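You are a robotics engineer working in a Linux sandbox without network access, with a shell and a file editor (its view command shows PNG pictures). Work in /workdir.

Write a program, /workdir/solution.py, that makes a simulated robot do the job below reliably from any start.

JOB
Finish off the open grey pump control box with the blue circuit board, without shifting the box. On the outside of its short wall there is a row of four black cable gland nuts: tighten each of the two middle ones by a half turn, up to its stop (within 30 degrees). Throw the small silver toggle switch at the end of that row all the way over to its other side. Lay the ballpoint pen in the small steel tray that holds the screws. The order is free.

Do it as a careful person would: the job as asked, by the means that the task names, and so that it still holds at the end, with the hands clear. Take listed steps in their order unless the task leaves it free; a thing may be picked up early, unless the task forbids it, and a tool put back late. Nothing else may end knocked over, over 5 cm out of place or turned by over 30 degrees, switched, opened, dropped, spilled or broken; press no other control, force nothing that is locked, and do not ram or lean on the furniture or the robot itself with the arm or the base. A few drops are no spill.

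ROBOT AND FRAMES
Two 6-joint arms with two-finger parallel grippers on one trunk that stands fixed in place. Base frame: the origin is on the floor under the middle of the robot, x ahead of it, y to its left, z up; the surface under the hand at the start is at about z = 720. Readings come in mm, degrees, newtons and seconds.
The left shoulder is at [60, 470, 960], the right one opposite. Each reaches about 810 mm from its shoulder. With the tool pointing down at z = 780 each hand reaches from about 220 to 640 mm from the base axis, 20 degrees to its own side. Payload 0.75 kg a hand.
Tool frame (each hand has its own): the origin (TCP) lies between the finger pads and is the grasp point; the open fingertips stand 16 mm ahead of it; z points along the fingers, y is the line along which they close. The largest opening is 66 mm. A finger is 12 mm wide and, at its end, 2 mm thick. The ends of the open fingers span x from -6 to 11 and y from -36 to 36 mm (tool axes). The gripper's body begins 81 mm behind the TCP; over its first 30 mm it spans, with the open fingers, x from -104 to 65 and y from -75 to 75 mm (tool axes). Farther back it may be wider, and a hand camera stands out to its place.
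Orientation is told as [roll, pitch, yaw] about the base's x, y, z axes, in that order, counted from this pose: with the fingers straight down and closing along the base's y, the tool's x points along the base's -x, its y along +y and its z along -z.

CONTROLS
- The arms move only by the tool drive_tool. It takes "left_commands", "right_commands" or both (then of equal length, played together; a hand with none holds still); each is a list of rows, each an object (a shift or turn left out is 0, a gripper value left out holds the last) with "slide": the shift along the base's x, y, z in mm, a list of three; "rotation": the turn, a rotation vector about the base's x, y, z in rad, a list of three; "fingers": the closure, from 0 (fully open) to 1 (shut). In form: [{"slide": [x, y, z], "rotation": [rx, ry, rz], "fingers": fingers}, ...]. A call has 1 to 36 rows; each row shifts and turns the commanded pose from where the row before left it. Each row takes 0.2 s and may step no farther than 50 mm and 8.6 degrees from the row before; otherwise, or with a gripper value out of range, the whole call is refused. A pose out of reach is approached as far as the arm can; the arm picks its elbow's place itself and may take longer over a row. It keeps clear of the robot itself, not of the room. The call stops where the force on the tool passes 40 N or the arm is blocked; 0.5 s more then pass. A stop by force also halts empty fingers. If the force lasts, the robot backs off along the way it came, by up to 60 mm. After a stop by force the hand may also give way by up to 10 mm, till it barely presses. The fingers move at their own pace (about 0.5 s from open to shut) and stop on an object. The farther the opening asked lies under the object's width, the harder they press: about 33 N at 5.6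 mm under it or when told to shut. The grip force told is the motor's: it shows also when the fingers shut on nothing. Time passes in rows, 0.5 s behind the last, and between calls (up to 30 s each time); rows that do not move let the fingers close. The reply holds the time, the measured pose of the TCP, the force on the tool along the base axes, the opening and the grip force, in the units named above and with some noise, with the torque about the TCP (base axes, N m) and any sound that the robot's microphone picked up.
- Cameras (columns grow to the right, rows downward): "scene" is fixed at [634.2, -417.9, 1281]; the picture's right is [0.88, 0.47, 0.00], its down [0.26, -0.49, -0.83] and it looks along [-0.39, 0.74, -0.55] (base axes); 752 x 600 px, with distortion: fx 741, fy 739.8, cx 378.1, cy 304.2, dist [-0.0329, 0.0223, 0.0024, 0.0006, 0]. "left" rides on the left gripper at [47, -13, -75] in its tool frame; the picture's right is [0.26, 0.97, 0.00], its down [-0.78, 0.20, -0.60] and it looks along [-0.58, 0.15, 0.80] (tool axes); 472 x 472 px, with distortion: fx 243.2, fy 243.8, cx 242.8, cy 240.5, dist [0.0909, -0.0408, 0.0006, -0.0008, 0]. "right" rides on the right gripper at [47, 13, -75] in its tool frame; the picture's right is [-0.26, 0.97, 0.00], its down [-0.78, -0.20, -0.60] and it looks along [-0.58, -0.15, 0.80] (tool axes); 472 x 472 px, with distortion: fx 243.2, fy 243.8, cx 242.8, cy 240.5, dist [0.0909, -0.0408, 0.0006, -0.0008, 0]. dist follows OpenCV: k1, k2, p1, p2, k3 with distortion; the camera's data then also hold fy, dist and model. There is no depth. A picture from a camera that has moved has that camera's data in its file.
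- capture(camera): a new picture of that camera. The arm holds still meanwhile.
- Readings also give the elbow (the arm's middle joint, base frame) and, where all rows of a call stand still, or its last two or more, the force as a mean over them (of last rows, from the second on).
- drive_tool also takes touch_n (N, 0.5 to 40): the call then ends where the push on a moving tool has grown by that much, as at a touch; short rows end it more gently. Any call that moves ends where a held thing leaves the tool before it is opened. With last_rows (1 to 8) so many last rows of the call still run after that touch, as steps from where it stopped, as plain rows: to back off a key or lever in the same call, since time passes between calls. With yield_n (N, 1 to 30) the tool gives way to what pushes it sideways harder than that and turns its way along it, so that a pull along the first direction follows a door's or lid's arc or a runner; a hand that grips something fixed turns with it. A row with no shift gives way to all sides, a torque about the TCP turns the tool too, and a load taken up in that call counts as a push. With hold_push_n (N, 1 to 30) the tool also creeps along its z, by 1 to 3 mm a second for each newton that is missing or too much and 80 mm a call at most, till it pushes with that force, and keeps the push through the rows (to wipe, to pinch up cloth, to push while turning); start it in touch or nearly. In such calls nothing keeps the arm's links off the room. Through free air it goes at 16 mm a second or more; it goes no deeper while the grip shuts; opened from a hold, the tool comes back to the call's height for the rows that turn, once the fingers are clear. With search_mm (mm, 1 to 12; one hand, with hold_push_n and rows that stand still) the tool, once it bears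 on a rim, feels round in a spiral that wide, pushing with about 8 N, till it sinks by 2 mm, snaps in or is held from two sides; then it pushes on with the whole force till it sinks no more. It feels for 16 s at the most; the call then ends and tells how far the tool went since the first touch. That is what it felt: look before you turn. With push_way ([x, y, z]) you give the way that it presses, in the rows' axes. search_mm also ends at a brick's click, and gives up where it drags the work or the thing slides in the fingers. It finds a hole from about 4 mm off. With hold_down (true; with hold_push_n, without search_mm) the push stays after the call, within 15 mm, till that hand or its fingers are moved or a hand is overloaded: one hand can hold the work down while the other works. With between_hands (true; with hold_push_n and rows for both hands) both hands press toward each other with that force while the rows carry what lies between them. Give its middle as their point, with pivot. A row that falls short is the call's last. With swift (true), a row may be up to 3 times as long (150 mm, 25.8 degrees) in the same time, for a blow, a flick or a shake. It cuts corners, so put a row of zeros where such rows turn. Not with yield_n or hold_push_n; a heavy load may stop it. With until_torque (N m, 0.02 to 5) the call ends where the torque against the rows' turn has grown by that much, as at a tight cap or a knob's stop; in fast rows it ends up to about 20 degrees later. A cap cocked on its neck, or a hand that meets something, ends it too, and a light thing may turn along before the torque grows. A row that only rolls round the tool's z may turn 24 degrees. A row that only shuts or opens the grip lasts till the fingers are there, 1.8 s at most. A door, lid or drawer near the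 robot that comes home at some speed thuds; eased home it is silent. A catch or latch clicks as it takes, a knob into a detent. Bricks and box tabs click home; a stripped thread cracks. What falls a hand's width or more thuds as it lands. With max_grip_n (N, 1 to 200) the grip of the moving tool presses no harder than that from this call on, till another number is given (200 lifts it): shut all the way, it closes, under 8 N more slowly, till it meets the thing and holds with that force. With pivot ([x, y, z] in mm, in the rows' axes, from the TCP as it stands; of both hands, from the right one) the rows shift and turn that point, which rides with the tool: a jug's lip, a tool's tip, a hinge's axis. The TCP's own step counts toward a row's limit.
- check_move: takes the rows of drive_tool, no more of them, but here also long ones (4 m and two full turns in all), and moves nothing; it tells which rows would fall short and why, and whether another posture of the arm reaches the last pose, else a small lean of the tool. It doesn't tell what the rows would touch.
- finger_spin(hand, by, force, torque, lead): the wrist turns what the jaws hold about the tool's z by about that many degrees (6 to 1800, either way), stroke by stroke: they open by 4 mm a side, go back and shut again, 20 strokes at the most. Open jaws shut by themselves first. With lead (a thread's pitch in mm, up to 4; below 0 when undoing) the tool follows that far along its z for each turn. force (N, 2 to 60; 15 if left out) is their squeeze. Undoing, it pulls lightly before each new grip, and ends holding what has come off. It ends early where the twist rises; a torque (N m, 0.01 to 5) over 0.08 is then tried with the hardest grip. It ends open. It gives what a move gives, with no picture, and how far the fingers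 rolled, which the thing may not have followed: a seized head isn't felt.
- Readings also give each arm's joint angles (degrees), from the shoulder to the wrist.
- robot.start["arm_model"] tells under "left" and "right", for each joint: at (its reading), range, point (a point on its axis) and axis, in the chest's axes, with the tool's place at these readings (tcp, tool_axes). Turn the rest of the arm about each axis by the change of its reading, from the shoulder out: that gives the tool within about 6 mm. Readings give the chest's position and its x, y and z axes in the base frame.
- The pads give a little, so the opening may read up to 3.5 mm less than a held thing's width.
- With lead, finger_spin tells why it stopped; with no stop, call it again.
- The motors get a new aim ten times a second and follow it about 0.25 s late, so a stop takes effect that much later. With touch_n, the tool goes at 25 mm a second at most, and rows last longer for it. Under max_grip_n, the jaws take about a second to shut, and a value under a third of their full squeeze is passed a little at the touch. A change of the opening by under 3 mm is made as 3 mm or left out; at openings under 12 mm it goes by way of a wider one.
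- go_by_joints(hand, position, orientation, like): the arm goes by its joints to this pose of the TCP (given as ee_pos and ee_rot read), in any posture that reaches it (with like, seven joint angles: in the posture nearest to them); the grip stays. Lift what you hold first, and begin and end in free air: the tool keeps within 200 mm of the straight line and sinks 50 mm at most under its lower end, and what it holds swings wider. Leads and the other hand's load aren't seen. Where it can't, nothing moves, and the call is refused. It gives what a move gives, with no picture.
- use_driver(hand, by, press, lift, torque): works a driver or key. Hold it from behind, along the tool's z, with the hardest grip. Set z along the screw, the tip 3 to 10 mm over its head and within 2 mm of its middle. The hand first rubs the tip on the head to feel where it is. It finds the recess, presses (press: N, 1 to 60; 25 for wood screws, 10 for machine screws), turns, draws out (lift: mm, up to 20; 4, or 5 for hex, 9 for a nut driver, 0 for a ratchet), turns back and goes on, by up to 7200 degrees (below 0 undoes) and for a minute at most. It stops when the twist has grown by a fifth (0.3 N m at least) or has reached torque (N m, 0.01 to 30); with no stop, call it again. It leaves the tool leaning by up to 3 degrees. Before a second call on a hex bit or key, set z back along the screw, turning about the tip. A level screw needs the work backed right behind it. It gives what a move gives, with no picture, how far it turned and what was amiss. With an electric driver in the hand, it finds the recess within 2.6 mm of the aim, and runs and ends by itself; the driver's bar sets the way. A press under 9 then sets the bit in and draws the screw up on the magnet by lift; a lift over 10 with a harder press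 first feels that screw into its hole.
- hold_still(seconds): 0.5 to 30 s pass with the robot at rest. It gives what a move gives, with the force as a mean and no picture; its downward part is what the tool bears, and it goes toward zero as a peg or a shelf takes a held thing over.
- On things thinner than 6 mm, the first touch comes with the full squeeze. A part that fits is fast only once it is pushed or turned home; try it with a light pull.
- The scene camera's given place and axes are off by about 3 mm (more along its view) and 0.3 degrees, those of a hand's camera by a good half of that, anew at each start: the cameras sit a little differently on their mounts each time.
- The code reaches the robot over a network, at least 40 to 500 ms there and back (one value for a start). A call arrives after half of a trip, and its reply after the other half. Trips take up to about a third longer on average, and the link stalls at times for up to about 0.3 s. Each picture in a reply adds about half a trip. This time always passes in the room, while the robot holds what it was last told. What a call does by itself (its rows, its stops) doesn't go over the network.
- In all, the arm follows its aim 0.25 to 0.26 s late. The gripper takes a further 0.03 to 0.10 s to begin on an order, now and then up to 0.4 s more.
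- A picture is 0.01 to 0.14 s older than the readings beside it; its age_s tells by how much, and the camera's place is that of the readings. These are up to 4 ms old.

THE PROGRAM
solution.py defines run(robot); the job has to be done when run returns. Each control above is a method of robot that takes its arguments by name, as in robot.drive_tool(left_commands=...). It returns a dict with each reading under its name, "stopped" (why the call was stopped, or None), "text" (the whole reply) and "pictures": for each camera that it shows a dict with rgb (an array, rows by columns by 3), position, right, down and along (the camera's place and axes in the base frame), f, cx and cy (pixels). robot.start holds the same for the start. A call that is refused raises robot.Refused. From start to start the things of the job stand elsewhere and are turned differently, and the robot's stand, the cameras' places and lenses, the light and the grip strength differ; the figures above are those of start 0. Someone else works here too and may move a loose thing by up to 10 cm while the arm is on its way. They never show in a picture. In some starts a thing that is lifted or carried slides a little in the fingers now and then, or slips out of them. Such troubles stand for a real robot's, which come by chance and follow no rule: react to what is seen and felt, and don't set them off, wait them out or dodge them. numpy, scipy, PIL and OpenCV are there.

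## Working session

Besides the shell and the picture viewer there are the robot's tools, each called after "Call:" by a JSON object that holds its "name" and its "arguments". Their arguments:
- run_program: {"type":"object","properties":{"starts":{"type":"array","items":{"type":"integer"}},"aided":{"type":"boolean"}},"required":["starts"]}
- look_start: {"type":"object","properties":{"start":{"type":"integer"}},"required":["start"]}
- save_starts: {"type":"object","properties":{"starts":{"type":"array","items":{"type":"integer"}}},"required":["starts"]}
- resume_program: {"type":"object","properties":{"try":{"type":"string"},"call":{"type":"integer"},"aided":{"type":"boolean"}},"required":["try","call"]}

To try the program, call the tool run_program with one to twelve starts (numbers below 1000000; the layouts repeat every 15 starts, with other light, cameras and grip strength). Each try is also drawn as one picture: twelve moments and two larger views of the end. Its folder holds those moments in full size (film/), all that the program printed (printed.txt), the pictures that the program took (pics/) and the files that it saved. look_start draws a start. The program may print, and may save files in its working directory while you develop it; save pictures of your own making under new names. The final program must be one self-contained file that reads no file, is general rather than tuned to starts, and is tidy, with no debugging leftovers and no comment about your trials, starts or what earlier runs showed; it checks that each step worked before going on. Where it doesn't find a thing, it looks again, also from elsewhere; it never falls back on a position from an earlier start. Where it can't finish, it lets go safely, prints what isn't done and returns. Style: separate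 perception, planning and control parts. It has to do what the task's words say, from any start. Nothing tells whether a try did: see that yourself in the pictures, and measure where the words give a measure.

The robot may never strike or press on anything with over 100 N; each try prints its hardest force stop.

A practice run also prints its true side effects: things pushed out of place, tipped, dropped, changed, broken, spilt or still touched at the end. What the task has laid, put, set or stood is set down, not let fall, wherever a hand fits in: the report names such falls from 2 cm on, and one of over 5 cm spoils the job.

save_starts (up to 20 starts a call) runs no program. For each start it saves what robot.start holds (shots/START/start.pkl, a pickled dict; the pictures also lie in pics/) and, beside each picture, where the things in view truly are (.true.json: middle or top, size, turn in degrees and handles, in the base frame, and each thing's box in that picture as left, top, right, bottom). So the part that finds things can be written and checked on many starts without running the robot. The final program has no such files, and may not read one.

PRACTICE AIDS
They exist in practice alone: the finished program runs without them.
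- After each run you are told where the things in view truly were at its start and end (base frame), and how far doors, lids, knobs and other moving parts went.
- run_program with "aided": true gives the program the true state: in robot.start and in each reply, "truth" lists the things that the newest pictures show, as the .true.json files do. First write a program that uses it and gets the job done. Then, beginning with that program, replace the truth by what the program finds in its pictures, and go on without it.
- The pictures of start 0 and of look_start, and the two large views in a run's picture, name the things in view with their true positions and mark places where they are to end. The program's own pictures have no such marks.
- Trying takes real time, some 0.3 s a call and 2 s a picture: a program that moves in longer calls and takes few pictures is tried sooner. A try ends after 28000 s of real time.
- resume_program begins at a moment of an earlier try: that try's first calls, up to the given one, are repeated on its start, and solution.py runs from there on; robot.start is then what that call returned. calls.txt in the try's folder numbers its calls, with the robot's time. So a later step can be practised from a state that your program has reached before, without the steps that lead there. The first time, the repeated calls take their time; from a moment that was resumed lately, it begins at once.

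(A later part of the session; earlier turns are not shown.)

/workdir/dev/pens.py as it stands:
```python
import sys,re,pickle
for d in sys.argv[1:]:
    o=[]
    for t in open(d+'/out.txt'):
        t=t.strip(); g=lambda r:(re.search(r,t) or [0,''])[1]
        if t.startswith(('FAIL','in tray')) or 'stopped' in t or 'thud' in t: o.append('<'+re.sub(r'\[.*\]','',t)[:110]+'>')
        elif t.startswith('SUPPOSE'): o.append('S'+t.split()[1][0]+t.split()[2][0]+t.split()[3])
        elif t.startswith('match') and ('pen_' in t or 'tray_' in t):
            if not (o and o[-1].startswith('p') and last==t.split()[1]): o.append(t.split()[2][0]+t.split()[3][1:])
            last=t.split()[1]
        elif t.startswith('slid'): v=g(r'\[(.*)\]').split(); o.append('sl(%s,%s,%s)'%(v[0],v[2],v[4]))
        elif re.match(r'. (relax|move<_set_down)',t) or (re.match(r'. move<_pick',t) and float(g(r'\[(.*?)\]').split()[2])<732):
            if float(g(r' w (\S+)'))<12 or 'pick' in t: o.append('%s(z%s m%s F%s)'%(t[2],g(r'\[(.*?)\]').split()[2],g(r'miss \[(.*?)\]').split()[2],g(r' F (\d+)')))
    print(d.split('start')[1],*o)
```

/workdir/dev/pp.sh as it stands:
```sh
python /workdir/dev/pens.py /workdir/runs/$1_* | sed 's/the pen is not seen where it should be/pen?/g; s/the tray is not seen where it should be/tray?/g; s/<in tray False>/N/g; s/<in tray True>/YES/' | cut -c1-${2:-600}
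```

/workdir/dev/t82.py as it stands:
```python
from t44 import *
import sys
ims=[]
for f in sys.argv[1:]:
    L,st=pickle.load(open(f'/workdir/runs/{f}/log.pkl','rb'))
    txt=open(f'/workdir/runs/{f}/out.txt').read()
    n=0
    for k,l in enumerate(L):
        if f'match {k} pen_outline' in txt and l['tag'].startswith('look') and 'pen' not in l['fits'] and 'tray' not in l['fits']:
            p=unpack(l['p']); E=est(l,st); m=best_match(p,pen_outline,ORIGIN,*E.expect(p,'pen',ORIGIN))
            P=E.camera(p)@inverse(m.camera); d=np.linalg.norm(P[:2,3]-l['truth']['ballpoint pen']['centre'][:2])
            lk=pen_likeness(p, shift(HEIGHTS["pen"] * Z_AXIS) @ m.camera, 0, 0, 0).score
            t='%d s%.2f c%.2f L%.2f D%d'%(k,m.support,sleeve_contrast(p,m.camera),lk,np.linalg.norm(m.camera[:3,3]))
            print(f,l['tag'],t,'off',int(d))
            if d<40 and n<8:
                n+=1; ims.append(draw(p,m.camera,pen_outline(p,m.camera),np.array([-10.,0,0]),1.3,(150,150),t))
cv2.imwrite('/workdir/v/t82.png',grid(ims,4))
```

Call:
{"name": "run_program", "arguments": {"starts": [211,212,213,214,215,216,217,218,219,220,221,222], "aided": true}}

```text
start 211: the program ran to its end; ended at 427 s after 185 calls; force stops 0; side effects: none; picture: runs/028_start211/film.png
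truly, at the start (base frame, mm): ballpoint pen middle [379.0, -136.0, 724.0], turned 147.0 degrees; screw tray middle [338.0, 103.0, 728.0], turned 121.0 degrees; pump gland nut middle [542.0, 7.0, 767.0], turned to 0.0 degrees (shut 0.0, open 180.0); solar gland nut middle [552.0, 42.0, 767.0], turned to 0.0 degrees (shut 0.0, open 180.0); mode switch middle [556.0, 85.0, 784.0], turned to -25.0 degrees (shut -25.0, open 25.0); knurled cover screw middle [347.0, 112.0, 728.0], turned 169.0 degrees; knurled cover screw middle [327.0, 101.0, 728.0], turned 169.0 degrees; knurled cover screw middle [367.0, 124.0, 728.0], turned 169.0 degrees; knurled cover screw middle [308.0, 89.0, 728.0], turned 169.0 degrees; minus array plug middle [501.0, -80.0, 729.0], turned 171.0 degrees; sensor gland nut middle [539.0, -24.0, 767.0], turned to 0.0 degrees (shut 0.0, open 180.0); plus array plug middle [468.0, -321.0, 729.0], turned 0.0 degrees; TANK terminal screw middle [608.0, -41.0, 766.0], turned to 0.0 degrees (shut 0.0, open 360.0); battery gland nut middle [559.0, 66.0, 767.0], turned to 0.0 degrees (shut 0.0, open 180.0); black array lead middle [467.0, 282.0, 723.0]; COM2 terminal screw middle [610.0, -32.0, 766.0], turned to 0.0 degrees (shut 0.0, open 360.0)
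truly, at the end (base frame, mm): ballpoint pen middle [360.0, 106.0, 736.0], turned 46.0 degrees; screw tray middle [338.0, 103.0, 728.0], turned 121.0 degrees; pump gland nut middle [543.0, 7.0, 767.0], turned to 180.0 degrees (shut 0.0, open 180.0); solar gland nut middle [553.0, 42.0, 767.0], turned to 180.0 degrees (shut 0.0, open 180.0); mode switch middle [557.0, 85.0, 772.0], turned to 25.0 degrees (shut -25.0, open 25.0); plus array plug middle [468.0, -321.0, 729.0], turned 0.0 degrees; black array lead middle [467.0, 282.0, 723.0]; P+ fork lug middle [525.0, -455.0, 724.0], turned 114.0 degrees; red array lead middle [490.0, -593.0, 723.0]; knurled cover screw middle [367.0, 124.0, 728.0], turned 169.0 degrees; knurled cover screw middle [347.0, 112.0, 728.0], turned 169.0 degrees; knurled cover screw middle [327.0, 101.0, 728.0], turned 169.0 degrees
truly, parts that move: pump gland nut turns from 0 (shut) to 180 (open) degrees: 0 at the start, 0 to 180 on the way, 180 at the end; solar gland nut turns from 0 (shut) to 180 (open) degrees: 0 at the start, 0 to 180 on the way, 180 at the end; mode switch turns from -25 (shut) to 25 (open) degrees: -25 at the start, -25 to 25 on the way, 25 at the end; sensor gland nut turns from 0 (shut) to 180 (open) degrees: 0 at the start, 0 to 0 on the way, 0 at the end; TANK terminal screw turns from 0 (shut) to 360 (open) degrees: 0 at the start, 0 to 0 on the way, 0 at the end; battery gland nut turns from 0 (shut) to 180 (open) degrees: 0 at the start, 0 to 0 on the way, 0 at the end; COM2 terminal screw turns from 0 (shut) to 360 (open) degrees: 0 at the start, 0 to 0 on the way, 0 at the end; B+ terminal screw turns from 0 (shut) to 360 (open) degrees: 0 at the start, 0 to 0 on the way, 0 at the end

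start 212: the program ran to its end; ended at 390 s after 170 calls; force stops 0; side effects: none; picture: runs/028_start212/film.png
truly, at the start (base frame, mm): ballpoint pen middle [327.0, 12.0, 724.0], turned -173.0 degrees; screw tray middle [354.0, 229.0, 728.0], turned -28.0 degrees; pump gland nut middle [542.0, 57.0, 767.0], turned to 0.0 degrees (shut 0.0, open 180.0); solar gland nut middle [552.0, 92.0, 767.0], turned to 0.0 degrees (shut 0.0, open 180.0); mode switch middle [556.0, 135.0, 784.0], turned to -25.0 degrees (shut -25.0, open 25.0); knurled cover screw middle [373.0, 257.0, 728.0], turned 21.0 degrees; knurled cover screw middle [362.0, 236.0, 728.0], turned 21.0 degrees; knurled cover screw middle [351.0, 216.0, 728.0], turned 21.0 degrees; knurled cover screw middle [341.0, 196.0, 728.0], turned 21.0 degrees; black array lead middle [467.0, 332.0, 723.0]; battery gland nut middle [559.0, 116.0, 767.0], turned to 0.0 degrees (shut 0.0, open 180.0); W fork lug middle [498.0, 405.0, 724.0], turned -33.0 degrees; V fork lug middle [530.0, 405.0, 724.0], turned -27.0 degrees; U fork lug middle [562.0, 405.0, 724.0], turned -22.0 degrees; B+ terminal screw middle [631.0, 114.0, 766.0], turned to 0.0 degrees (shut 0.0, open 360.0); sensor gland nut middle [539.0, 26.0, 767.0], turned to 0.0 degrees (shut 0.0, open 180.0)
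truly, at the end (base frame, mm): ballpoint pen middle [335.0, 216.0, 736.0], turned -104.0 degrees; screw tray middle [354.0, 229.0, 728.0], turned -28.0 degrees; pump gland nut middle [542.0, 58.0, 767.0], turned to 180.0 degrees (shut 0.0, open 180.0); solar gland nut middle [552.0, 92.0, 767.0], turned to 180.0 degrees (shut 0.0, open 180.0); mode switch middle [556.0, 135.0, 772.0], turned to 25.0 degrees (shut -25.0, open 25.0); knurled cover screw middle [373.0, 256.0, 728.0], turned 21.0 degrees; black array lead middle [467.0, 332.0, 723.0]; W fork lug middle [498.0, 405.0, 724.0], turned -33.0 degrees; knurled cover screw middle [362.0, 236.0, 728.0], turned 21.0 degrees; knurled cover screw middle [352.0, 216.0, 728.0], turned 21.0 degrees; plus array plug middle [468.0, -271.0, 729.0], turned 0.0 degrees; V fork lug middle [530.0, 405.0, 724.0], turned -27.0 degrees; knurled cover screw middle [341.0, 195.0, 728.0], turned 21.0 degrees; red array lead middle [490.0, -543.0, 723.0]; P+ fork lug middle [525.0, -405.0, 724.0], turned 114.0 degrees; U fork lug middle [562.0, 405.0, 724.0], turned -22.0 degrees
truly, parts that move: pump gland nut turns from 0 (shut) to 180 (open) degrees: 0 at the start, 0 to 180 on the way, 180 at the end; solar gland nut turns from 0 (shut) to 180 (open) degrees: 0 at the start, 0 to 180 on the way, 180 at the end; mode switch turns from -25 (shut) to 25 (open) degrees: -25 at the start, -25 to 25 on the way, 25 at the end; battery gland nut turns from 0 (shut) to 180 (open) degrees: 0 at the start, 0 to 0 on the way, 0 at the end; B+ terminal screw turns from 0 (shut) to 360 (open) degrees: 0 at the start, 0 to 0 on the way, 0 at the end; sensor gland nut turns from 0 (shut) to 180 (open) degrees: 0 at the start, 0 to 0 on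 the way, 0 at the end; WELL terminal screw turns from 0 (shut) to 360 (open) degrees: 0 at the start, 0 to 0 on the way, 0 at the end; W terminal screw turns from 0 (shut) to 360 (open) degrees: 0 at the start, 0 to 0 on the way, 0 at the end

start 213: the program ran to its end; ended at 407 s after 180 calls; force stops 0; side effects: none; picture: runs/028_start213/film.png
truly, at the start (base frame, mm): ballpoint pen middle [269.0, -157.0, 724.0], turned -24.0 degrees; screw tray middle [264.0, 174.0, 728.0], turned -150.0 degrees; pump gland nut middle [542.0, 58.0, 767.0], turned to 0.0 degrees (shut 0.0, open 180.0); solar gland nut middle [552.0, 92.0, 767.0], turned to 0.0 degrees (shut 0.0, open 180.0); mode switch middle [556.0, 135.0, 784.0], turned to -25.0 degrees (shut -25.0, open 25.0); black array lead middle [467.0, 332.0, 723.0]; W fork lug middle [498.0, 405.0, 724.0], turned -33.0 degrees; V fork lug middle [530.0, 405.0, 724.0], turned -27.0 degrees; sensor gland nut middle [539.0, 26.0, 767.0], turned to 0.0 degrees (shut 0.0, open 180.0); minus array plug middle [501.0, -30.0, 729.0], turned 171.0 degrees; U fork lug middle [562.0, 405.0, 724.0], turned -22.0 degrees; knurled cover screw middle [243.0, 203.0, 728.0], turned -102.0 degrees; knurled cover screw middle [277.0, 143.0, 728.0], turned -102.0 degrees; knurled cover screw middle [255.0, 183.0, 728.0], turned -102.0 degrees; knurled cover screw middle [266.0, 163.0, 728.0], turned -102.0 degrees; battery gland nut middle [559.0, 116.0, 767.0], turned to 0.0 degrees (shut 0.0, open 180.0)
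truly, at the end (base frame, mm): ballpoint pen middle [288.0, 169.0, 735.0], turned -74.0 degrees; screw tray middle [264.0, 174.0, 728.0], turned -150.0 degrees; pump gland nut middle [544.0, 57.0, 767.0], turned to 180.0 degrees (shut 0.0, open 180.0); solar gland nut middle [554.0, 92.0, 767.0], turned to 180.0 degrees (shut 0.0, open 180.0); mode switch middle [558.0, 135.0, 772.0], turned to 25.0 degrees (shut -25.0, open 25.0); black array lead middle [467.0, 332.0, 723.0]; plus array plug middle [469.0, -271.0, 729.0], turned 0.0 degrees; red array lead middle [490.0, -543.0, 723.0]; knurled cover screw middle [243.0, 203.0, 728.0], turned -102.0 degrees; P+ fork lug middle [525.0, -405.0, 724.0], turned 114.0 degrees; knurled cover screw middle [255.0, 183.0, 728.0], turned -102.0 degrees; knurled cover screw middle [266.0, 163.0, 728.0], turned -102.0 degrees; knurled cover screw middle [277.0, 143.0, 728.0], turned -102.0 degrees; terminal screwdriver middle [597.0, -437.0, 732.0], turned 2.0 degrees
truly, parts that move: pump gland nut turns from 0 (shut) to 180 (open) degrees: 0 at the start, 0 to 180 on the way, 180 at the end; solar gland nut turns from 0 (shut) to 180 (open) degrees: 0 at the start, 0 to 180 on the way, 180 at the end; mode switch turns from -25 (shut) to 25 (open) degrees: -25 at the start, -25 to 25 on the way, 25 at the end; sensor gland nut turns from 0 (shut) to 180 (open) degrees: 0 at the start, 0 to 0 on the way, 0 at the end; battery gland nut turns from 0 (shut) to 180 (open) degrees: 0 at the start, 0 to 0 on the way, 0 at the end; B+ terminal screw turns from 0 (shut) to 360 (open) degrees: 0 at the start, 0 to 0 on the way, 0 at the end; B- terminal screw turns from 0 (shut) to 360 (open) degrees: 0 at the start, 0 to 0 on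 the way, 0 at the end; W terminal screw turns from 0 (shut) to 360 (open) degrees: 0 at the start, 0 to 0 on the way, 0 at the end

start 214: the program ran to its end; ended at 375 s after 177 calls; force stops 0; side effects: none; picture: runs/028_start214/film.png
truly, at the start (base frame, mm): ballpoint pen middle [564.0, -188.0, 724.0], turned 41.0 degrees; screw tray middle [319.0, 46.0, 728.0], turned -167.0 degrees; pump gland nut middle [590.0, 176.0, 767.0], turned to 0.0 degrees (shut 0.0, open 180.0); solar gland nut middle [572.0, 208.0, 767.0], turned to 0.0 degrees (shut 0.0, open 180.0); mode switch middle [545.0, 241.0, 784.0], turned to -25.0 degrees (shut -25.0, open 25.0); black array lead middle [342.0, 318.0, 723.0]; battery gland nut middle [561.0, 230.0, 767.0], turned to 0.0 degrees (shut 0.0, open 180.0); W fork lug middle [313.0, 391.0, 724.0], turned 12.0 degrees; V fork lug middle [336.0, 414.0, 724.0], turned 18.0 degrees; U fork lug middle [359.0, 436.0, 724.0], turned 23.0 degrees; knurled cover screw middle [308.0, 80.0, 728.0], turned -119.0 degrees; sensor gland nut middle [610.0, 152.0, 767.0], turned to 0.0 degrees (shut 0.0, open 180.0); knurled cover screw middle [313.0, 58.0, 728.0], turned -119.0 degrees; knurled cover screw middle [318.0, 35.0, 728.0], turned -119.0 degrees; knurled cover screw middle [323.0, 13.0, 728.0], turned -119.0 degrees
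truly, at the end (base frame, mm): ballpoint pen middle [327.0, 70.0, 736.0], turned 117.0 degrees; screw tray middle [319.0, 46.0, 728.0], turned -167.0 degrees; pump gland nut middle [589.0, 177.0, 767.0], turned to 180.0 degrees (shut 0.0, open 180.0); solar gland nut middle [572.0, 208.0, 767.0], turned to 180.0 degrees (shut 0.0, open 180.0); V fork lug middle [336.0, 414.0, 724.0], turned 18.0 degrees; W fork lug middle [313.0, 391.0, 724.0], turned 12.0 degrees; U fork lug middle [359.0, 436.0, 724.0], turned 23.0 degrees; black array lead middle [342.0, 318.0, 723.0]; blue pump wire middle [324.0, 574.0, 723.0]; brown pump wire middle [341.0, 571.0, 723.0]; yellow pump wire middle [306.0, 576.0, 723.0]; battery gland nut middle [560.0, 230.0, 767.0], turned to 0.0 degrees (shut 0.0, open 180.0)
truly, parts that move: pump gland nut turns from 0 (shut) to 180 (open) degrees: 0 at the start, 0 to 180 on the way, 180 at the end; solar gland nut turns from 0 (shut) to 180 (open) degrees: 0 at the start, 0 to 180 on the way, 180 at the end; mode switch turns from -25 (shut) to 25 (open) degrees: -25 at the start, -25 to 25 on the way, 25 at the end; battery gland nut turns from 0 (shut) to 180 (open) degrees: 0 at the start, 0 to 0 on the way, 0 at the end; sensor gland nut turns from 0 (shut) to 180 (open) degrees: 0 at the start, 0 to 0 on the way, 0 at the end; speed knob turns from 0 (shut) to 270 (open) degrees: 0 at the start, 0 to 0 on the way, 0 at the end; timer knob turns from 0 (shut) to 270 (open) degrees: 0 at the start, 0 to 0 on the way, 0 at the end; COM2 terminal screw turns from 0 (shut) to 360 (open) degrees: 0 at the start, 0 to 0 on the way, 0 at the end

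start 215: the program ran to its end; ended at 473 s after 178 calls; force stops 0; side effects: none; picture: runs/028_start215/film.png
truly, at the start (base frame, mm): ballpoint pen middle [378.0, -176.0, 724.0], turned 139.0 degrees; screw tray middle [382.0, -39.0, 728.0], turned -20.0 degrees; pump gland nut middle [592.0, 7.0, 767.0], turned to 0.0 degrees (shut 0.0, open 180.0); solar gland nut middle [602.0, 42.0, 767.0], turned to 0.0 degrees (shut 0.0, open 180.0); mode switch middle [606.0, 85.0, 784.0], turned to -25.0 degrees (shut -25.0, open 25.0); knurled cover screw middle [373.0, -74.0, 728.0], turned 28.0 degrees; black array lead middle [517.0, 282.0, 723.0]; knurled cover screw middle [381.0, -52.0, 728.0], turned 28.0 degrees; knurled cover screw middle [397.0, -9.0, 728.0], turned 28.0 degrees; knurled cover screw middle [389.0, -31.0, 728.0], turned 28.0 degrees; battery gland nut middle [609.0, 66.0, 767.0], turned to 0.0 degrees (shut 0.0, open 180.0); W fork lug middle [548.0, 355.0, 724.0], turned -33.0 degrees; sensor gland nut middle [589.0, -24.0, 767.0], turned to 0.0 degrees (shut 0.0, open 180.0); V fork lug middle [580.0, 355.0, 724.0], turned -27.0 degrees; minus array plug middle [551.0, -80.0, 729.0], turned 171.0 degrees; plus array plug middle [518.0, -321.0, 729.0], turned 0.0 degrees
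truly, at the end (base frame, mm): ballpoint pen middle [365.0, -53.0, 735.0], turned -96.0 degrees; screw tray middle [382.0, -39.0, 728.0], turned -20.0 degrees; pump gland nut middle [593.0, 11.0, 767.0], turned to 180.0 degrees (shut 0.0, open 180.0); solar gland nut middle [603.0, 45.0, 767.0], turned to 180.0 degrees (shut 0.0, open 180.0); mode switch middle [608.0, 88.0, 772.0], turned to 25.0 degrees (shut -25.0, open 25.0); plus array plug middle [518.0, -321.0, 729.0], turned 0.0 degrees; W fork lug middle [548.0, 355.0, 724.0], turned -33.0 degrees; black array lead middle [517.0, 282.0, 723.0]; P+ fork lug middle [575.0, -455.0, 724.0], turned 114.0 degrees; V fork lug middle [580.0, 355.0, 724.0], turned -27.0 degrees; P- fork lug middle [513.0, 625.0, 724.0], turned -5.0 degrees; red array lead middle [540.0, -593.0, 723.0]
truly, parts that move: pump gland nut turns from 0 (shut) to 180 (open) degrees: 0 at the start, 0 to 180 on the way, 180 at the end; solar gland nut turns from 0 (shut) to 180 (open) degrees: 0 at the start, 0 to 180 on the way, 180 at the end; mode switch turns from -25 (shut) to 25 (open) degrees: -25 at the start, -25 to 25 on the way, 25 at the end; battery gland nut turns from 0 (shut) to 180 (open) degrees: 0 at the start, 0 to 0 on the way, 0 at the end; sensor gland nut turns from 0 (shut) to 180 (open) degrees: 0 at the start, 0 to 0 on the way, 0 at the end; speed knob turns from 0 (shut) to 270 (open) degrees: 0 at the start, 0 to 0 on the way, 0 at the end; timer knob turns from 0 (shut) to 270 (open) degrees: 0 at the start, 0 to 0 on the way, 0 at the end; W terminal screw turns from 0 (shut) to 360 (open) degrees: 0 at the start, 0 to 0 on the way, 0 at the end

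start 216: the program ran to its end; ended at 703 s after 309 calls; force stops 0; side effects: none; picture: runs/028_start216/film.png
truly, at the start (base frame, mm): ballpoint pen middle [223.0, -68.0, 724.0], turned 53.0 degrees; screw tray middle [345.0, 100.0, 728.0], turned -178.0 degrees; pump gland nut middle [530.0, -166.0, 767.0], turned to 0.0 degrees (shut 0.0, open 180.0); solar gland nut middle [561.0, -148.0, 767.0], turned to 0.0 degrees (shut 0.0, open 180.0); mode switch middle [595.0, -121.0, 784.0], turned to -25.0 degrees (shut -25.0, open 25.0); knurled cover screw middle [341.0, 113.0, 728.0], turned -130.0 degrees; knurled cover screw middle [340.0, 136.0, 728.0], turned -130.0 degrees; knurled cover screw middle [342.0, 90.0, 728.0], turned -130.0 degrees; knurled cover screw middle [343.0, 67.0, 728.0], turned -130.0 degrees; sensor gland nut middle [506.0, -186.0, 767.0], turned to 0.0 degrees (shut 0.0, open 180.0); minus array plug middle [440.0, -199.0, 729.0], turned 127.0 degrees; speed knob middle [552.0, -285.0, 773.0], turned to 0.0 degrees (shut 0.0, open 270.0); timer knob middle [570.0, -312.0, 773.0], turned to 0.0 degrees (shut 0.0, open 270.0); plus array plug middle [246.0, -346.0, 729.0], turned -45.0 degrees; battery gland nut middle [583.0, -136.0, 767.0], turned to 0.0 degrees (shut 0.0, open 180.0); pump control box middle [634.0, -279.0, 759.0], turned -147.0 degrees
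truly, at the end (base frame, mm): ballpoint pen middle [223.0, -68.0, 724.0], turned 53.0 degrees; screw tray middle [345.0, 100.0, 728.0], turned -178.0 degrees; pump gland nut middle [533.0, -164.0, 767.0], turned to 180.0 degrees (shut 0.0, open 180.0); solar gland nut middle [564.0, -147.0, 767.0], turned to 177.0 degrees (shut 0.0, open 180.0); mode switch middle [598.0, -120.0, 772.0], turned to 25.0 degrees (shut -25.0, open 25.0); plus array plug middle [246.0, -346.0, 729.0], turned -45.0 degrees; fuse carrier middle [335.0, -653.0, 799.0], turned -135.0 degrees; P+ fork lug middle [191.0, -481.0, 724.0], turned 69.0 degrees; terminal screwdriver middle [219.0, -554.0, 732.0], turned -43.0 degrees; isolator switch middle [238.0, -702.0, 794.0], turned to 0.0 degrees (shut 0.0, open 90.0); control box cover middle [504.0, -464.0, 731.0], turned -145.0 degrees; speed knob middle [554.0, -284.0, 773.0], turned to 0.0 degrees (shut 0.0, open 270.0); timer knob middle [571.0, -311.0, 773.0], turned to 0.0 degrees (shut 0.0, open 270.0); minus array plug middle [440.0, -199.0, 729.0], turned 127.0 degrees; red array lead middle [68.0, -553.0, 723.0]; sensor gland nut middle [508.0, -184.0, 767.0], turned to 0.0 degrees (shut 0.0, open 180.0)
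truly, parts that move: pump gland nut turns from 0 (shut) to 180 (open) degrees: 0 at the start, 0 to 180 on the way, 180 at the end; solar gland nut turns from 0 (shut) to 180 (open) degrees: 0 at the start, 0 to 177 on the way, 177 at the end; mode switch turns from -25 (shut) to 25 (open) degrees: -25 at the start, -25 to 25 on the way, 25 at the end; sensor gland nut turns from 0 (shut) to 180 (open) degrees: 0 at the start, 0 to 0 on the way, 0 at the end; speed knob turns from 0 (shut) to 270 (open) degrees: 0 at the start, 0 to 0 on the way, 0 at the end; timer knob turns from 0 (shut) to 270 (open) degrees: 0 at the start, 0 to 0 on the way, 0 at the end; battery gland nut turns from 0 (shut) to 180 (open) degrees: 0 at the start, 0 to 0 on the way, 0 at the end; COM2 terminal screw turns from 0 (shut) to 360 (open) degrees: 0 at the start, 0 to 0 on the way, 0 at the end
Not done: lay the pen in the tray: the pen is not seen where it should be.

start 217: the program ran to its end; ended at 429 s after 190 calls; force stops 0; side effects: none; picture: runs/028_start217/film.png
truly, at the start (base frame, mm): ballpoint pen middle [250.0, -7.0, 724.0], turned -112.0 degrees; screw tray middle [281.0, 183.0, 728.0], turned 31.0 degrees; pump gland nut middle [542.0, 7.0, 767.0], turned to 0.0 degrees (shut 0.0, open 180.0); solar gland nut middle [552.0, 42.0, 767.0], turned to 0.0 degrees (shut 0.0, open 180.0); mode switch middle [556.0, 85.0, 784.0], turned to -25.0 degrees (shut -25.0, open 25.0); minus array plug middle [501.0, -80.0, 729.0], turned 171.0 degrees; knurled cover screw middle [291.0, 174.0, 728.0], turned 80.0 degrees; knurled cover screw middle [303.0, 154.0, 728.0], turned 80.0 degrees; knurled cover screw middle [279.0, 194.0,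 728.0], turned 80.0 degrees; sensor gland nut middle [539.0, -24.0, 767.0], turned to 0.0 degrees (shut 0.0, open 180.0); knurled cover screw middle [267.0, 213.0, 728.0], turned 80.0 degrees; black array lead middle [467.0, 282.0, 723.0]; battery gland nut middle [559.0, 66.0, 767.0], turned to 0.0 degrees (shut 0.0, open 180.0); W fork lug middle [498.0, 355.0, 724.0], turned -33.0 degrees; plus array plug middle [468.0, -321.0, 729.0], turned 0.0 degrees; COM2 terminal screw middle [610.0, -32.0, 766.0], turned to 0.0 degrees (shut 0.0, open 360.0)
truly, at the end (base frame, mm): ballpoint pen middle [260.0, 193.0, 736.0], turned 106.0 degrees; screw tray middle [281.0, 183.0, 728.0], turned 31.0 degrees; pump gland nut middle [544.0, 11.0, 767.0], turned to 180.0 degrees (shut 0.0, open 180.0); solar gland nut middle [554.0, 45.0, 767.0], turned to 180.0 degrees (shut 0.0, open 180.0); mode switch middle [559.0, 88.0, 772.0], turned to 25.0 degrees (shut -25.0, open 25.0); plus array plug middle [468.0, -321.0, 729.0], turned 0.0 degrees; knurled cover screw middle [267.0, 213.0, 728.0], turned 80.0 degrees; W fork lug middle [498.0, 355.0, 724.0], turned -33.0 degrees; knurled cover screw middle [279.0, 194.0, 728.0], turned 80.0 degrees; black array lead middle [467.0, 282.0, 723.0]; P+ fork lug middle [525.0, -455.0, 724.0], turned 114.0 degrees; V fork lug middle [530.0, 355.0, 724.0], turned -27.0 degrees; knurled cover screw middle [291.0, 174.0, 728.0], turned 80.0 degrees; red array lead middle [490.0, -593.0, 723.0]; knurled cover screw middle [303.0, 154.0, 728.0], turned 80.0 degrees; P- fork lug middle [463.0, 625.0, 724.0], turned -5.0 degrees
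truly, parts that move: pump gland nut turns from 0 (shut) to 180 (open) degrees: 0 at the start, 0 to 180 on the way, 180 at the end; solar gland nut turns from 0 (shut) to 180 (open) degrees: 0 at the start, 0 to 180 on the way, 180 at the end; mode switch turns from -25 (shut) to 25 (open) degrees: -25 at the start, -25 to 25 on the way, 25 at the end; sensor gland nut turns from 0 (shut) to 180 (open) degrees: 0 at the start, 0 to 0 on the way, 0 at the end; battery gland nut turns from 0 (shut) to 180 (open) degrees: 0 at the start, 0 to 0 on the way, 0 at the end; COM2 terminal screw turns from 0 (shut) to 360 (open) degrees: 0 at the start, 0 to 0 on the way, 0 at the end; W terminal screw turns from 0 (shut) to 360 (open) degrees: 0 at the start, 0 to 0 on the way, 0 at the end; WELL terminal screw turns from 0 (shut) to 360 (open) degrees: 0 at the start, 0 to 0 on the way, 0 at the end

start 218: the program ran to its end; ended at 487 s after 253 calls; force stops 0; side effects: none; picture: runs/028_start218/film.png
truly, at the start (base frame, mm): ballpoint pen middle [282.0, 59.0, 724.0], turned -16.0 degrees; screw tray middle [506.0, 45.0, 728.0], turned 121.0 degrees; pump gland nut middle [530.0, -166.0, 767.0], turned to 0.0 degrees (shut 0.0, open 180.0); solar gland nut middle [561.0, -148.0, 767.0], turned to 0.0 degrees (shut 0.0, open 180.0); mode switch middle [595.0, -121.0, 784.0], turned to -25.0 degrees (shut -25.0, open 25.0); knurled cover screw middle [476.0, 31.0, 728.0], turned 169.0 degrees; knurled cover screw middle [496.0, 43.0, 728.0], turned 169.0 degrees; knurled cover screw middle [515.0, 55.0, 728.0], turned 169.0 degrees; knurled cover screw middle [535.0, 67.0, 728.0], turned 169.0 degrees; black array lead middle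 [671.0, 82.0, 723.0]; minus array plug middle [440.0, -199.0, 729.0], turned 126.0 degrees; sensor gland nut middle [506.0, -186.0, 767.0], turned to 0.0 degrees (shut 0.0, open 180.0); plus array plug middle [246.0, -346.0, 729.0], turned -45.0 degrees; battery gland nut middle [583.0, -137.0, 767.0], turned to 0.0 degrees (shut 0.0, open 180.0); W fork lug middle [744.0, 111.0, 724.0], turned -78.0 degrees; COM1 terminal screw middle [558.0, -237.0, 766.0], turned to 0.0 degrees (shut 0.0, open 360.0)
truly, at the end (base frame, mm): ballpoint pen middle [497.0, 25.0, 736.0], turned -163.0 degrees; screw tray middle [506.0, 45.0, 728.0], turned 121.0 degrees; pump gland nut middle [532.0, -166.0, 767.0], turned to 180.0 degrees (shut 0.0, open 180.0); solar gland nut middle [564.0, -149.0, 767.0], turned to 180.0 degrees (shut 0.0, open 180.0); mode switch middle [598.0, -122.0, 772.0], turned to 25.0 degrees (shut -25.0, open 25.0); plus array plug middle [246.0, -346.0, 729.0], turned -45.0 degrees; fuse carrier middle [334.0, -653.0, 799.0], turned -135.0 degrees; P+ fork lug middle [191.0, -481.0, 724.0], turned 69.0 degrees; terminal screwdriver middle [219.0, -554.0, 732.0], turned -43.0 degrees; isolator switch middle [238.0, -702.0, 794.0], turned to 0.0 degrees (shut 0.0, open 90.0); control box cover middle [504.0, -464.0, 731.0], turned -146.0 degrees; speed knob middle [554.0, -286.0, 773.0], turned to 0.0 degrees (shut 0.0, open 270.0); timer knob middle [572.0, -313.0, 773.0], turned to 0.0 degrees (shut 0.0, open 270.0); minus array plug middle [440.0, -199.0, 729.0], turned 126.0 degrees; red array lead middle [68.0, -553.0, 723.0]; COM2 terminal screw middle [552.0, -242.0, 766.0], turned to 0.0 degrees (shut 0.0, open 360.0)
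truly, parts that move: pump gland nut turns from 0 (shut) to 180 (open) degrees: 0 at the start, 0 to 180 on the way, 180 at the end; solar gland nut turns from 0 (shut) to 180 (open) degrees: 0 at the start, 0 to 180 on the way, 180 at the end; mode switch turns from -25 (shut) to 25 (open) degrees: -25 at the start, -25 to 25 on the way, 25 at the end; sensor gland nut turns from 0 (shut) to 180 (open) degrees: 0 at the start, 0 to 0 on the way, 0 at the end; battery gland nut turns from 0 (shut) to 180 (open) degrees: 0 at the start, 0 to 0 on the way, 0 at the end; COM1 terminal screw turns from 0 (shut) to 360 (open) degrees: 0 at the start, 0 to 0 on the way, 0 at the end; WELL terminal screw turns from 0 (shut) to 360 (open) degrees: 0 at the start, 0 to 0 on the way, 0 at the end; W terminal screw turns from 0 (shut) to 360 (open) degrees: 0 at the start, 0 to 0 on the way, 0 at the end

start 219: the program ran to its end; ended at 470 s after 183 calls; force stops 0; side effects: none; picture: runs/028_start219/film.png
truly, at the start (base frame, mm): ballpoint pen middle [284.0, -172.0, 724.0], turned -23.0 degrees; screw tray middle [275.0, 100.0, 728.0], turned -78.0 degrees; pump gland nut middle [492.0, -43.0, 767.0], turned to 0.0 degrees (shut 0.0, open 180.0); solar gland nut middle [502.0, -8.0, 767.0], turned to 0.0 degrees (shut 0.0, open 180.0); mode switch middle [506.0, 35.0, 784.0], turned to -25.0 degrees (shut -25.0, open 25.0); sensor gland nut middle [489.0, -74.0, 767.0], turned to 0.0 degrees (shut 0.0, open 180.0); minus array plug middle [451.0, -130.0, 729.0], turned 171.0 degrees; knurled cover screw middle [308.0, 103.0, 728.0], turned -30.0 degrees; knurled cover screw middle [286.0, 99.0, 728.0], turned -30.0 degrees; knurled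 cover screw middle [263.0, 94.0, 728.0], turned -30.0 degrees; knurled cover screw middle [241.0, 89.0, 728.0], turned -30.0 degrees; speed knob middle [592.0, -111.0, 773.0], turned to 0.0 degrees (shut 0.0, open 270.0); battery gland nut middle [509.0, 16.0, 767.0], turned to 0.0 degrees (shut 0.0, open 180.0); plus array plug middle [418.0, -371.0, 729.0], turned 0.0 degrees; black array lead middle [417.0, 232.0, 723.0]; timer knob middle [624.0, -118.0, 773.0], turned to 0.0 degrees (shut 0.0, open 270.0)
truly, at the end (base frame, mm): ballpoint pen middle [293.0, 118.0, 736.0], turned -3.0 degrees; screw tray middle [275.0, 100.0, 728.0], turned -78.0 degrees; pump gland nut middle [492.0, -42.0, 767.0], turned to 180.0 degrees (shut 0.0, open 180.0); solar gland nut middle [502.0, -8.0, 767.0], turned to 180.0 degrees (shut 0.0, open 180.0); mode switch middle [506.0, 35.0, 772.0], turned to 25.0 degrees (shut -25.0, open 25.0); plus array plug middle [418.0, -371.0, 729.0], turned 0.0 degrees; P+ fork lug middle [475.0, -505.0, 724.0], turned 114.0 degrees; black array lead middle [417.0, 232.0, 723.0]; red array lead middle [440.0, -643.0, 723.0]; terminal screwdriver middle [546.0, -537.0, 732.0], turned 2.0 degrees
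truly, parts that move: pump gland nut turns from 0 (shut) to 180 (open) degrees: 0 at the start, 0 to 180 on the way, 180 at the end; solar gland nut turns from 0 (shut) to 180 (open) degrees: 0 at the start, 0 to 180 on the way, 180 at the end; mode switch turns from -25 (shut) to 25 (open) degrees: -25 at the start, -25 to 25 on the way, 25 at the end; sensor gland nut turns from 0 (shut) to 180 (open) degrees: 0 at the start, 0 to 0 on the way, 0 at the end; speed knob turns from 0 (shut) to 270 (open) degrees: 0 at the start, 0 to 0 on the way, 0 at the end; battery gland nut turns from 0 (shut) to 180 (open) degrees: 0 at the start, 0 to 0 on the way, 0 at the end; timer knob turns from 0 (shut) to 270 (open) degrees: 0 at the start, 0 to 0 on the way, 0 at the end; B- terminal screw turns from 0 (shut) to 360 (open) degrees: 0 at the start, 0 to 0 on the way, 0 at the end

start 220: the program ran to its end; ended at 409 s after 181 calls; force stops 0; side effects: none; picture: runs/028_start220/film.png
truly, at the start (base frame, mm): ballpoint pen middle [351.0, -136.0, 724.0], turned 103.0 degrees; screw tray middle [418.0, 122.0, 728.0], turned 1.0 degrees; pump gland nut middle [592.0, 57.0, 767.0], turned to 0.0 degrees (shut 0.0, open 180.0); solar gland nut middle [602.0, 92.0, 767.0], turned to 0.0 degrees (shut 0.0, open 180.0); mode switch middle [606.0, 135.0, 784.0], turned to -25.0 degrees (shut -25.0, open 25.0); black array lead middle [517.0, 332.0, 723.0]; W fork lug middle [548.0, 405.0, 724.0], turned -33.0 degrees; knurled cover screw middle [422.0, 86.0, 728.0], turned 50.0 degrees; knurled cover screw middle [421.0, 155.0, 728.0], turned 50.0 degrees; V fork lug middle [580.0, 405.0, 724.0], turned -27.0 degrees; minus array plug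 middle [551.0, -30.0, 729.0], turned 171.0 degrees; knurled cover screw middle [421.0, 132.0, 728.0], turned 50.0 degrees; knurled cover screw middle [422.0, 109.0, 728.0], turned 50.0 degrees; sensor gland nut middle [589.0, 26.0, 767.0], turned to 0.0 degrees (shut 0.0, open 180.0); U fork lug middle [612.0, 405.0, 724.0], turned -22.0 degrees; plus array plug middle [518.0, -271.0, 729.0], turned 0.0 degrees
truly, at the end (base frame, mm): ballpoint pen middle [405.0, 139.0, 735.0], turned 78.0 degrees; screw tray middle [418.0, 122.0, 728.0], turned 1.0 degrees; pump gland nut middle [594.0, 55.0, 767.0], turned to 180.0 degrees (shut 0.0, open 180.0); solar gland nut middle [603.0, 89.0, 767.0], turned to 180.0 degrees (shut 0.0, open 180.0); mode switch middle [607.0, 132.0, 772.0], turned to 25.0 degrees (shut -25.0, open 25.0); black array lead middle [517.0, 332.0, 723.0]; plus array plug middle [518.0, -271.0, 729.0], turned 0.0 degrees; red array lead middle [540.0, -543.0, 723.0]; P+ fork lug middle [575.0, -405.0, 724.0], turned 114.0 degrees; knurled cover screw middle [421.0, 155.0, 728.0], turned 50.0 degrees; knurled cover screw middle [421.0, 132.0, 728.0], turned 50.0 degrees
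truly, parts that move: pump gland nut turns from 0 (shut) to 180 (open) degrees: 0 at the start, 0 to 180 on the way, 180 at the end; solar gland nut turns from 0 (shut) to 180 (open) degrees: 0 at the start, 0 to 180 on the way, 180 at the end; mode switch turns from -25 (shut) to 25 (open) degrees: -25 at the start, -25 to 25 on the way, 25 at the end; sensor gland nut turns from 0 (shut) to 180 (open) degrees: 0 at the start, 0 to 0 on the way, 0 at the end; battery gland nut turns from 0 (shut) to 180 (open) degrees: 0 at the start, 0 to 0 on the way, 0 at the end; speed knob turns from 0 (shut) to 270 (open) degrees: 0 at the start, 0 to 0 on the way, 0 at the end; timer knob turns from 0 (shut) to 270 (open) degrees: 0 at the start, 0 to 0 on the way, 0 at the end; W terminal screw turns from 0 (shut) to 360 (open) degrees: 0 at the start, 0 to 0 on the way, 0 at the end

start 221: the program ran to its end; ended at 483 s after 187 calls; force stops 0; side effects: none; picture: runs/028_start221/film.png
truly, at the start (base frame, mm): ballpoint pen middle [284.0, -137.0, 724.0], turned -65.0 degrees; screw tray middle [247.0, 62.0, 728.0], turned 113.0 degrees; pump gland nut middle [542.0, 7.0, 767.0], turned to 0.0 degrees (shut 0.0, open 180.0); solar gland nut middle [552.0, 42.0, 767.0], turned to 0.0 degrees (shut 0.0, open 180.0); mode switch middle [556.0, 85.0, 784.0], turned to -25.0 degrees (shut -25.0, open 25.0); knurled cover screw middle [279.0, 79.0, 728.0], turned 161.0 degrees; knurled cover screw middle [257.0, 70.0, 728.0], turned 161.0 degrees; knurled cover screw middle [236.0, 61.0, 728.0], turned 161.0 degrees; knurled cover screw middle [215.0, 52.0, 728.0], turned 161.0 degrees; minus array plug middle [501.0, -80.0, 729.0],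 turned 171.0 degrees; sensor gland nut middle [539.0, -24.0, 767.0], turned to 0.0 degrees (shut 0.0, open 180.0); battery gland nut middle [559.0, 66.0, 767.0], turned to 0.0 degrees (shut 0.0, open 180.0); plus array plug middle [468.0, -321.0, 729.0], turned 0.0 degrees; black array lead middle [467.0, 282.0, 723.0]; TANK terminal screw middle [608.0, -41.0, 766.0], turned to 0.0 degrees (shut 0.0, open 360.0); COM2 terminal screw middle [610.0, -32.0, 766.0], turned to 0.0 degrees (shut 0.0, open 360.0)
truly, at the end (base frame, mm): ballpoint pen middle [268.0, 64.0, 736.0], turned 37.0 degrees; screw tray middle [247.0, 62.0, 728.0], turned 113.0 degrees; pump gland nut middle [542.0, 8.0, 767.0], turned to 180.0 degrees (shut 0.0, open 180.0); solar gland nut middle [552.0, 43.0, 767.0], turned to 180.0 degrees (shut 0.0, open 180.0); mode switch middle [556.0, 86.0, 772.0], turned to 25.0 degrees (shut -25.0, open 25.0); plus array plug middle [468.0, -321.0, 729.0], turned 0.0 degrees; W fork lug middle [498.0, 355.0, 724.0], turned -33.0 degrees; black array lead middle [467.0, 282.0, 723.0]; P+ fork lug middle [525.0, -455.0, 724.0], turned 114.0 degrees; V fork lug middle [530.0, 355.0, 724.0], turned -27.0 degrees; red array lead middle [490.0, -593.0, 723.0]; U fork lug middle [562.0, 355.0, 724.0], turned -22.0 degrees; terminal screwdriver middle [596.0, -487.0, 732.0], turned 2.0 degrees
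truly, parts that move: pump gland nut turns from 0 (shut) to 180 (open) degrees: 0 at the start, 0 to 180 on the way, 180 at the end; solar gland nut turns from 0 (shut) to 180 (open) degrees: 0 at the start, 0 to 180 on the way, 180 at the end; mode switch turns from -25 (shut) to 25 (open) degrees: -25 at the start, -25 to 25 on the way, 25 at the end; sensor gland nut turns from 0 (shut) to 180 (open) degrees: 0 at the start, 0 to 0 on the way, 0 at the end; battery gland nut turns from 0 (shut) to 180 (open) degrees: 0 at the start, 0 to 0 on the way, 0 at the end; TANK terminal screw turns from 0 (shut) to 360 (open) degrees: 0 at the start, 0 to 0 on the way, 0 at the end; COM2 terminal screw turns from 0 (shut) to 360 (open) degrees: 0 at the start, 0 to 0 on the way, 0 at the end; B+ terminal screw turns from 0 (shut) to 360 (open) degrees: 0 at the start, 0 to 0 on the way, 0 at the end

start 222: the program ran to its end; ended at 631 s after 250 calls; force stops 0; side effects: none; picture: runs/028_start222/film.png
truly, at the start (base frame, mm): ballpoint pen middle [356.0, -64.0, 724.0], turned 74.0 degrees; screw tray middle [350.0, 91.0, 728.0], turned 61.0 degrees; pump gland nut middle [592.0, 57.0, 767.0], turned to 0.0 degrees (shut 0.0, open 180.0); solar gland nut middle [602.0, 92.0, 767.0], turned to 0.0 degrees (shut 0.0, open 180.0); mode switch middle [606.0, 135.0, 784.0], turned to -25.0 degrees (shut -25.0, open 25.0); knurled cover screw middle [343.0, 99.0, 728.0], turned 109.0 degrees; knurled cover screw middle [323.0, 110.0, 728.0], turned 109.0 degrees; knurled cover screw middle [363.0, 88.0, 728.0], turned 109.0 degrees; knurled cover screw middle [383.0, 77.0, 728.0], turned 109.0 degrees; black array lead middle [517.0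, 332.0, 723.0]; battery gland nut middle [609.0, 116.0, 767.0], turned to 0.0 degrees (shut 0.0, open 180.0); minus array plug middle [551.0, -30.0, 729.0], turned 171.0 degrees; sensor gland nut middle [589.0, 26.0, 767.0], turned to 0.0 degrees (shut 0.0, open 180.0); plus array plug middle [518.0, -271.0, 729.0], turned 0.0 degrees; W fork lug middle [548.0, 405.0, 724.0], turned -33.0 degrees; V fork lug middle [580.0, 405.0, 724.0], turned -27.0 degrees
truly, at the end (base frame, mm): ballpoint pen middle [361.0, 70.0, 736.0], turned -15.0 degrees; screw tray middle [350.0, 91.0, 728.0], turned 61.0 degrees; pump gland nut middle [593.0, 58.0, 767.0], turned to 179.9 degrees (shut 0.0, open 180.0); solar gland nut middle [602.0, 93.0, 767.0], turned to 180.0 degrees (shut 0.0, open 180.0); mode switch middle [607.0, 135.0, 772.0], turned to 25.0 degrees (shut -25.0, open 25.0); black array lead middle [517.0, 332.0, 723.0]; W fork lug middle [548.0, 405.0, 724.0], turned -33.0 degrees; V fork lug middle [580.0, 405.0, 724.0], turned -27.0 degrees; red array lead middle [540.0, -543.0, 723.0]; plus array plug middle [518.0, -271.0, 729.0], turned 0.0 degrees; knurled cover screw middle [323.0, 110.0, 728.0], turned 109.0 degrees; P+ fork lug middle [575.0, -405.0, 724.0], turned 114.0 degrees; U fork lug middle [612.0, 405.0, 724.0], turned -22.0 degrees
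truly, parts that move: pump gland nut turns from 0 (shut) to 180 (open) degrees: 0 at the start, 0 to 180 on the way, 179.9 at the end; solar gland nut turns from 0 (shut) to 180 (open) degrees: 0 at the start, 0 to 180 on the way, 180 at the end; mode switch turns from -25 (shut) to 25 (open) degrees: -25 at the start, -25 to 25 on the way, 25 at the end; battery gland nut turns from 0 (shut) to 180 (open) degrees: 0 at the start, 0 to 0 on the way, 0 at the end; sensor gland nut turns from 0 (shut) to 180 (open) degrees: 0 at the start, 0 to 0 on the way, 0 at the end; P+ terminal screw turns from 0 (shut) to 360 (open) degrees: 0 at the start, 0 to 0 on the way, 0 at the end; W terminal screw turns from 0 (shut) to 360 (open) degrees: 0 at the start, 0 to 0 on the way, 0 at the end; V terminal screw turns from 0 (shut) to 360 (open) degrees: 0 at the start, 0 to 0 on the way, 0 at the end
```

```bash
cd /workdir; bash dev/pp.sh 028 1500 | grep -E '^(216|218|222)'; for s in runs/028_*; do echo $s $(grep FAIL $s/out.txt | sort | uniq -c); done; cd dev; python3 t82.py 028_start216 | tail -22
```

```text
216 Sbs0.58 Sts0.64 <r roll_towards<_stroke  stopped stopped in row 12 (right hand): the held thing left the tool; the commanded po> <FAIL it seems to be 37 degrees from its stop> t.93 Spl1.23 p.78 p.78 t.88 p.62 p.63 p.63 p.65 p.64 p.64 <FAIL pen?> t.92 p.83 p.83 t.91 p.62 p.64 p.65 p.59 p.62 p.62 <FAIL pen?> t.92 p.84 p.81 t.89 p.64 p.66 p.63 p.61 p.62 p.63 <FAIL pen?> t.92 p.84 p.85 t.9 p.62 p.63 p.59 p.58 p.64 p.64 <FAIL pen?> t.92 p.85 p.85 t.9 p.6 p.59 p.63 p.67 p.64 p.62 <FAIL pen?> t.92 p.82 p.82 t.89 p.62 p.62 p.65 p.63 p.63 p.63 <FAIL pen?>
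218 Sbs0.46 Sts0.69 Sps1.13 <r roll_towards<_stroke  stopped stopped in row 6 (right hand): the held thing left the tool; the commanded pos> <r roll_towards<_stroke  stopped stopped in row 10 (right hand): the held thing left the tool; the commanded po> <FAIL it seems to be 42 degrees from its stop> <r roll_towards<_stroke  stopped stopped in row 12 (right hand): the held thing left the tool; the commanded po> t.92 p.75 p.75 t.91 p.76 p.74 p.81 p.8 m(z724.6 m4.4 F11) r(z724.7 m0.2 F0) m(z724.6 m4.4 F12) r(z724.7 m0.1 F8) t.6 p.74 sl(0.8,-2.7,-0.1) t.63 p.73 sl(0.,-0.1,0.1) t.65 m(z738. m1.1 F6) r(z738.2 m0.2 F3) t.85 t.84 p.51 YES
222 Sbs0.54 Sts0.65 Sps1.34 t.93 p.68 p.68 t.55 p.63 p.62 p.41 <FAIL pen?> t.95 p.65 p.65 t.57 p.64 p.65 p.57 p.51 m(z720. m-0.6 F5) r(z720.1 m0.1 F1) m(z720. m-0.6 F4) r(z720.2 m0.2 F1) <FAIL it is not between the fingers> t.95 t.93 p.5 N t.94 p.41 N t.93 p.45 N p.66 p.66 t.61 p.61 p.59 p.53 p.4 m(z722.3 m1.5 F3) r(z722.5 m0.1 F2) m(z719.2 m-1.7 F10) r(z719.5 m0.3 F5) <FAIL it is not between the fingers> t.95 t.94 p.45 N t.94 p.45 N t.92 p.42 N p.67 p.66 t.95 p.78 p.77 p.62 p.59 m(z728. m5.5 F9) r(z728.1 m0.1 F13) m(z727. m4.5 F3) r(z727. m-0. F20) t.89 p.8 sl(0.7,1.,-4.) t.89 p.8 sl(0.1,0.4,-0.3) t.89 m(z736.8 m4.7 F1) r(z736.8 m-0. F7) t.88 t.88 p.75 YES
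runs/028_start211
runs/028_start212
runs/028_start213
runs/028_start214
runs/028_start215
runs/028_start216 1 FAIL it seems to be 37 degrees from its stop 6 FAIL the pen is not seen where it should be
runs/028_start217
runs/028_start218 1 FAIL it seems to be 42 degrees from its stop
runs/028_start219
runs/028_start220
runs/028_start221
runs/028_start222 2 FAIL it is not between the fingers 1 FAIL the pen is not seen where it should be
028_start216 look<_sights 66 s0.63 c0.23 L0.48 D212 off 4
028_start216 look<_sights 68 s0.65 c0.20 L0.46 D254 off 5
028_start216 look<_sights 70 s0.64 c0.24 L0.38 D177 off 4
028_start216 look<_sights 76 s0.64 c0.23 L0.44 D213 off 3
028_start216 look<_sights 78 s0.59 c0.15 L0.46 D255 off 4
028_start216 look<_sights 80 s0.62 c0.22 L0.40 D178 off 3
028_start216 look<_sights 86 s0.66 c0.19 L0.41 D213 off 4
028_start216 look<_sights 88 s0.61 c0.17 L0.47 D255 off 3
028_start216 look<_sights 90 s0.63 c0.23 L0.39 D178 off 3
028_start216 look<_sights 96 s0.63 c0.21 L0.44 D213 off 3
028_start216 look<_sights 98 s0.58 c0.21 L0.47 D255 off 2
028_start216 look<_sights 100 s0.64 c0.21 L0.45 D179 off 3
028_start216 look<_sights 106 s0.59 c0.20 L0.41 D212 off 3
028_start216 look<_sights 108 s0.67 c0.18 L0.48 D255 off 3
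028_start216 look<_sights 110 s0.62 c0.22 L0.41 D176 off 3
028_start216 look<_sights 116 s0.62 c0.19 L0.48 D214 off 3
028_start216 look<_sights 118 s0.63 c0.20 L0.49 D253 off 3
028_start216 look<_sights 120 s0.63 c0.15 L0.40 D179 off 3
```

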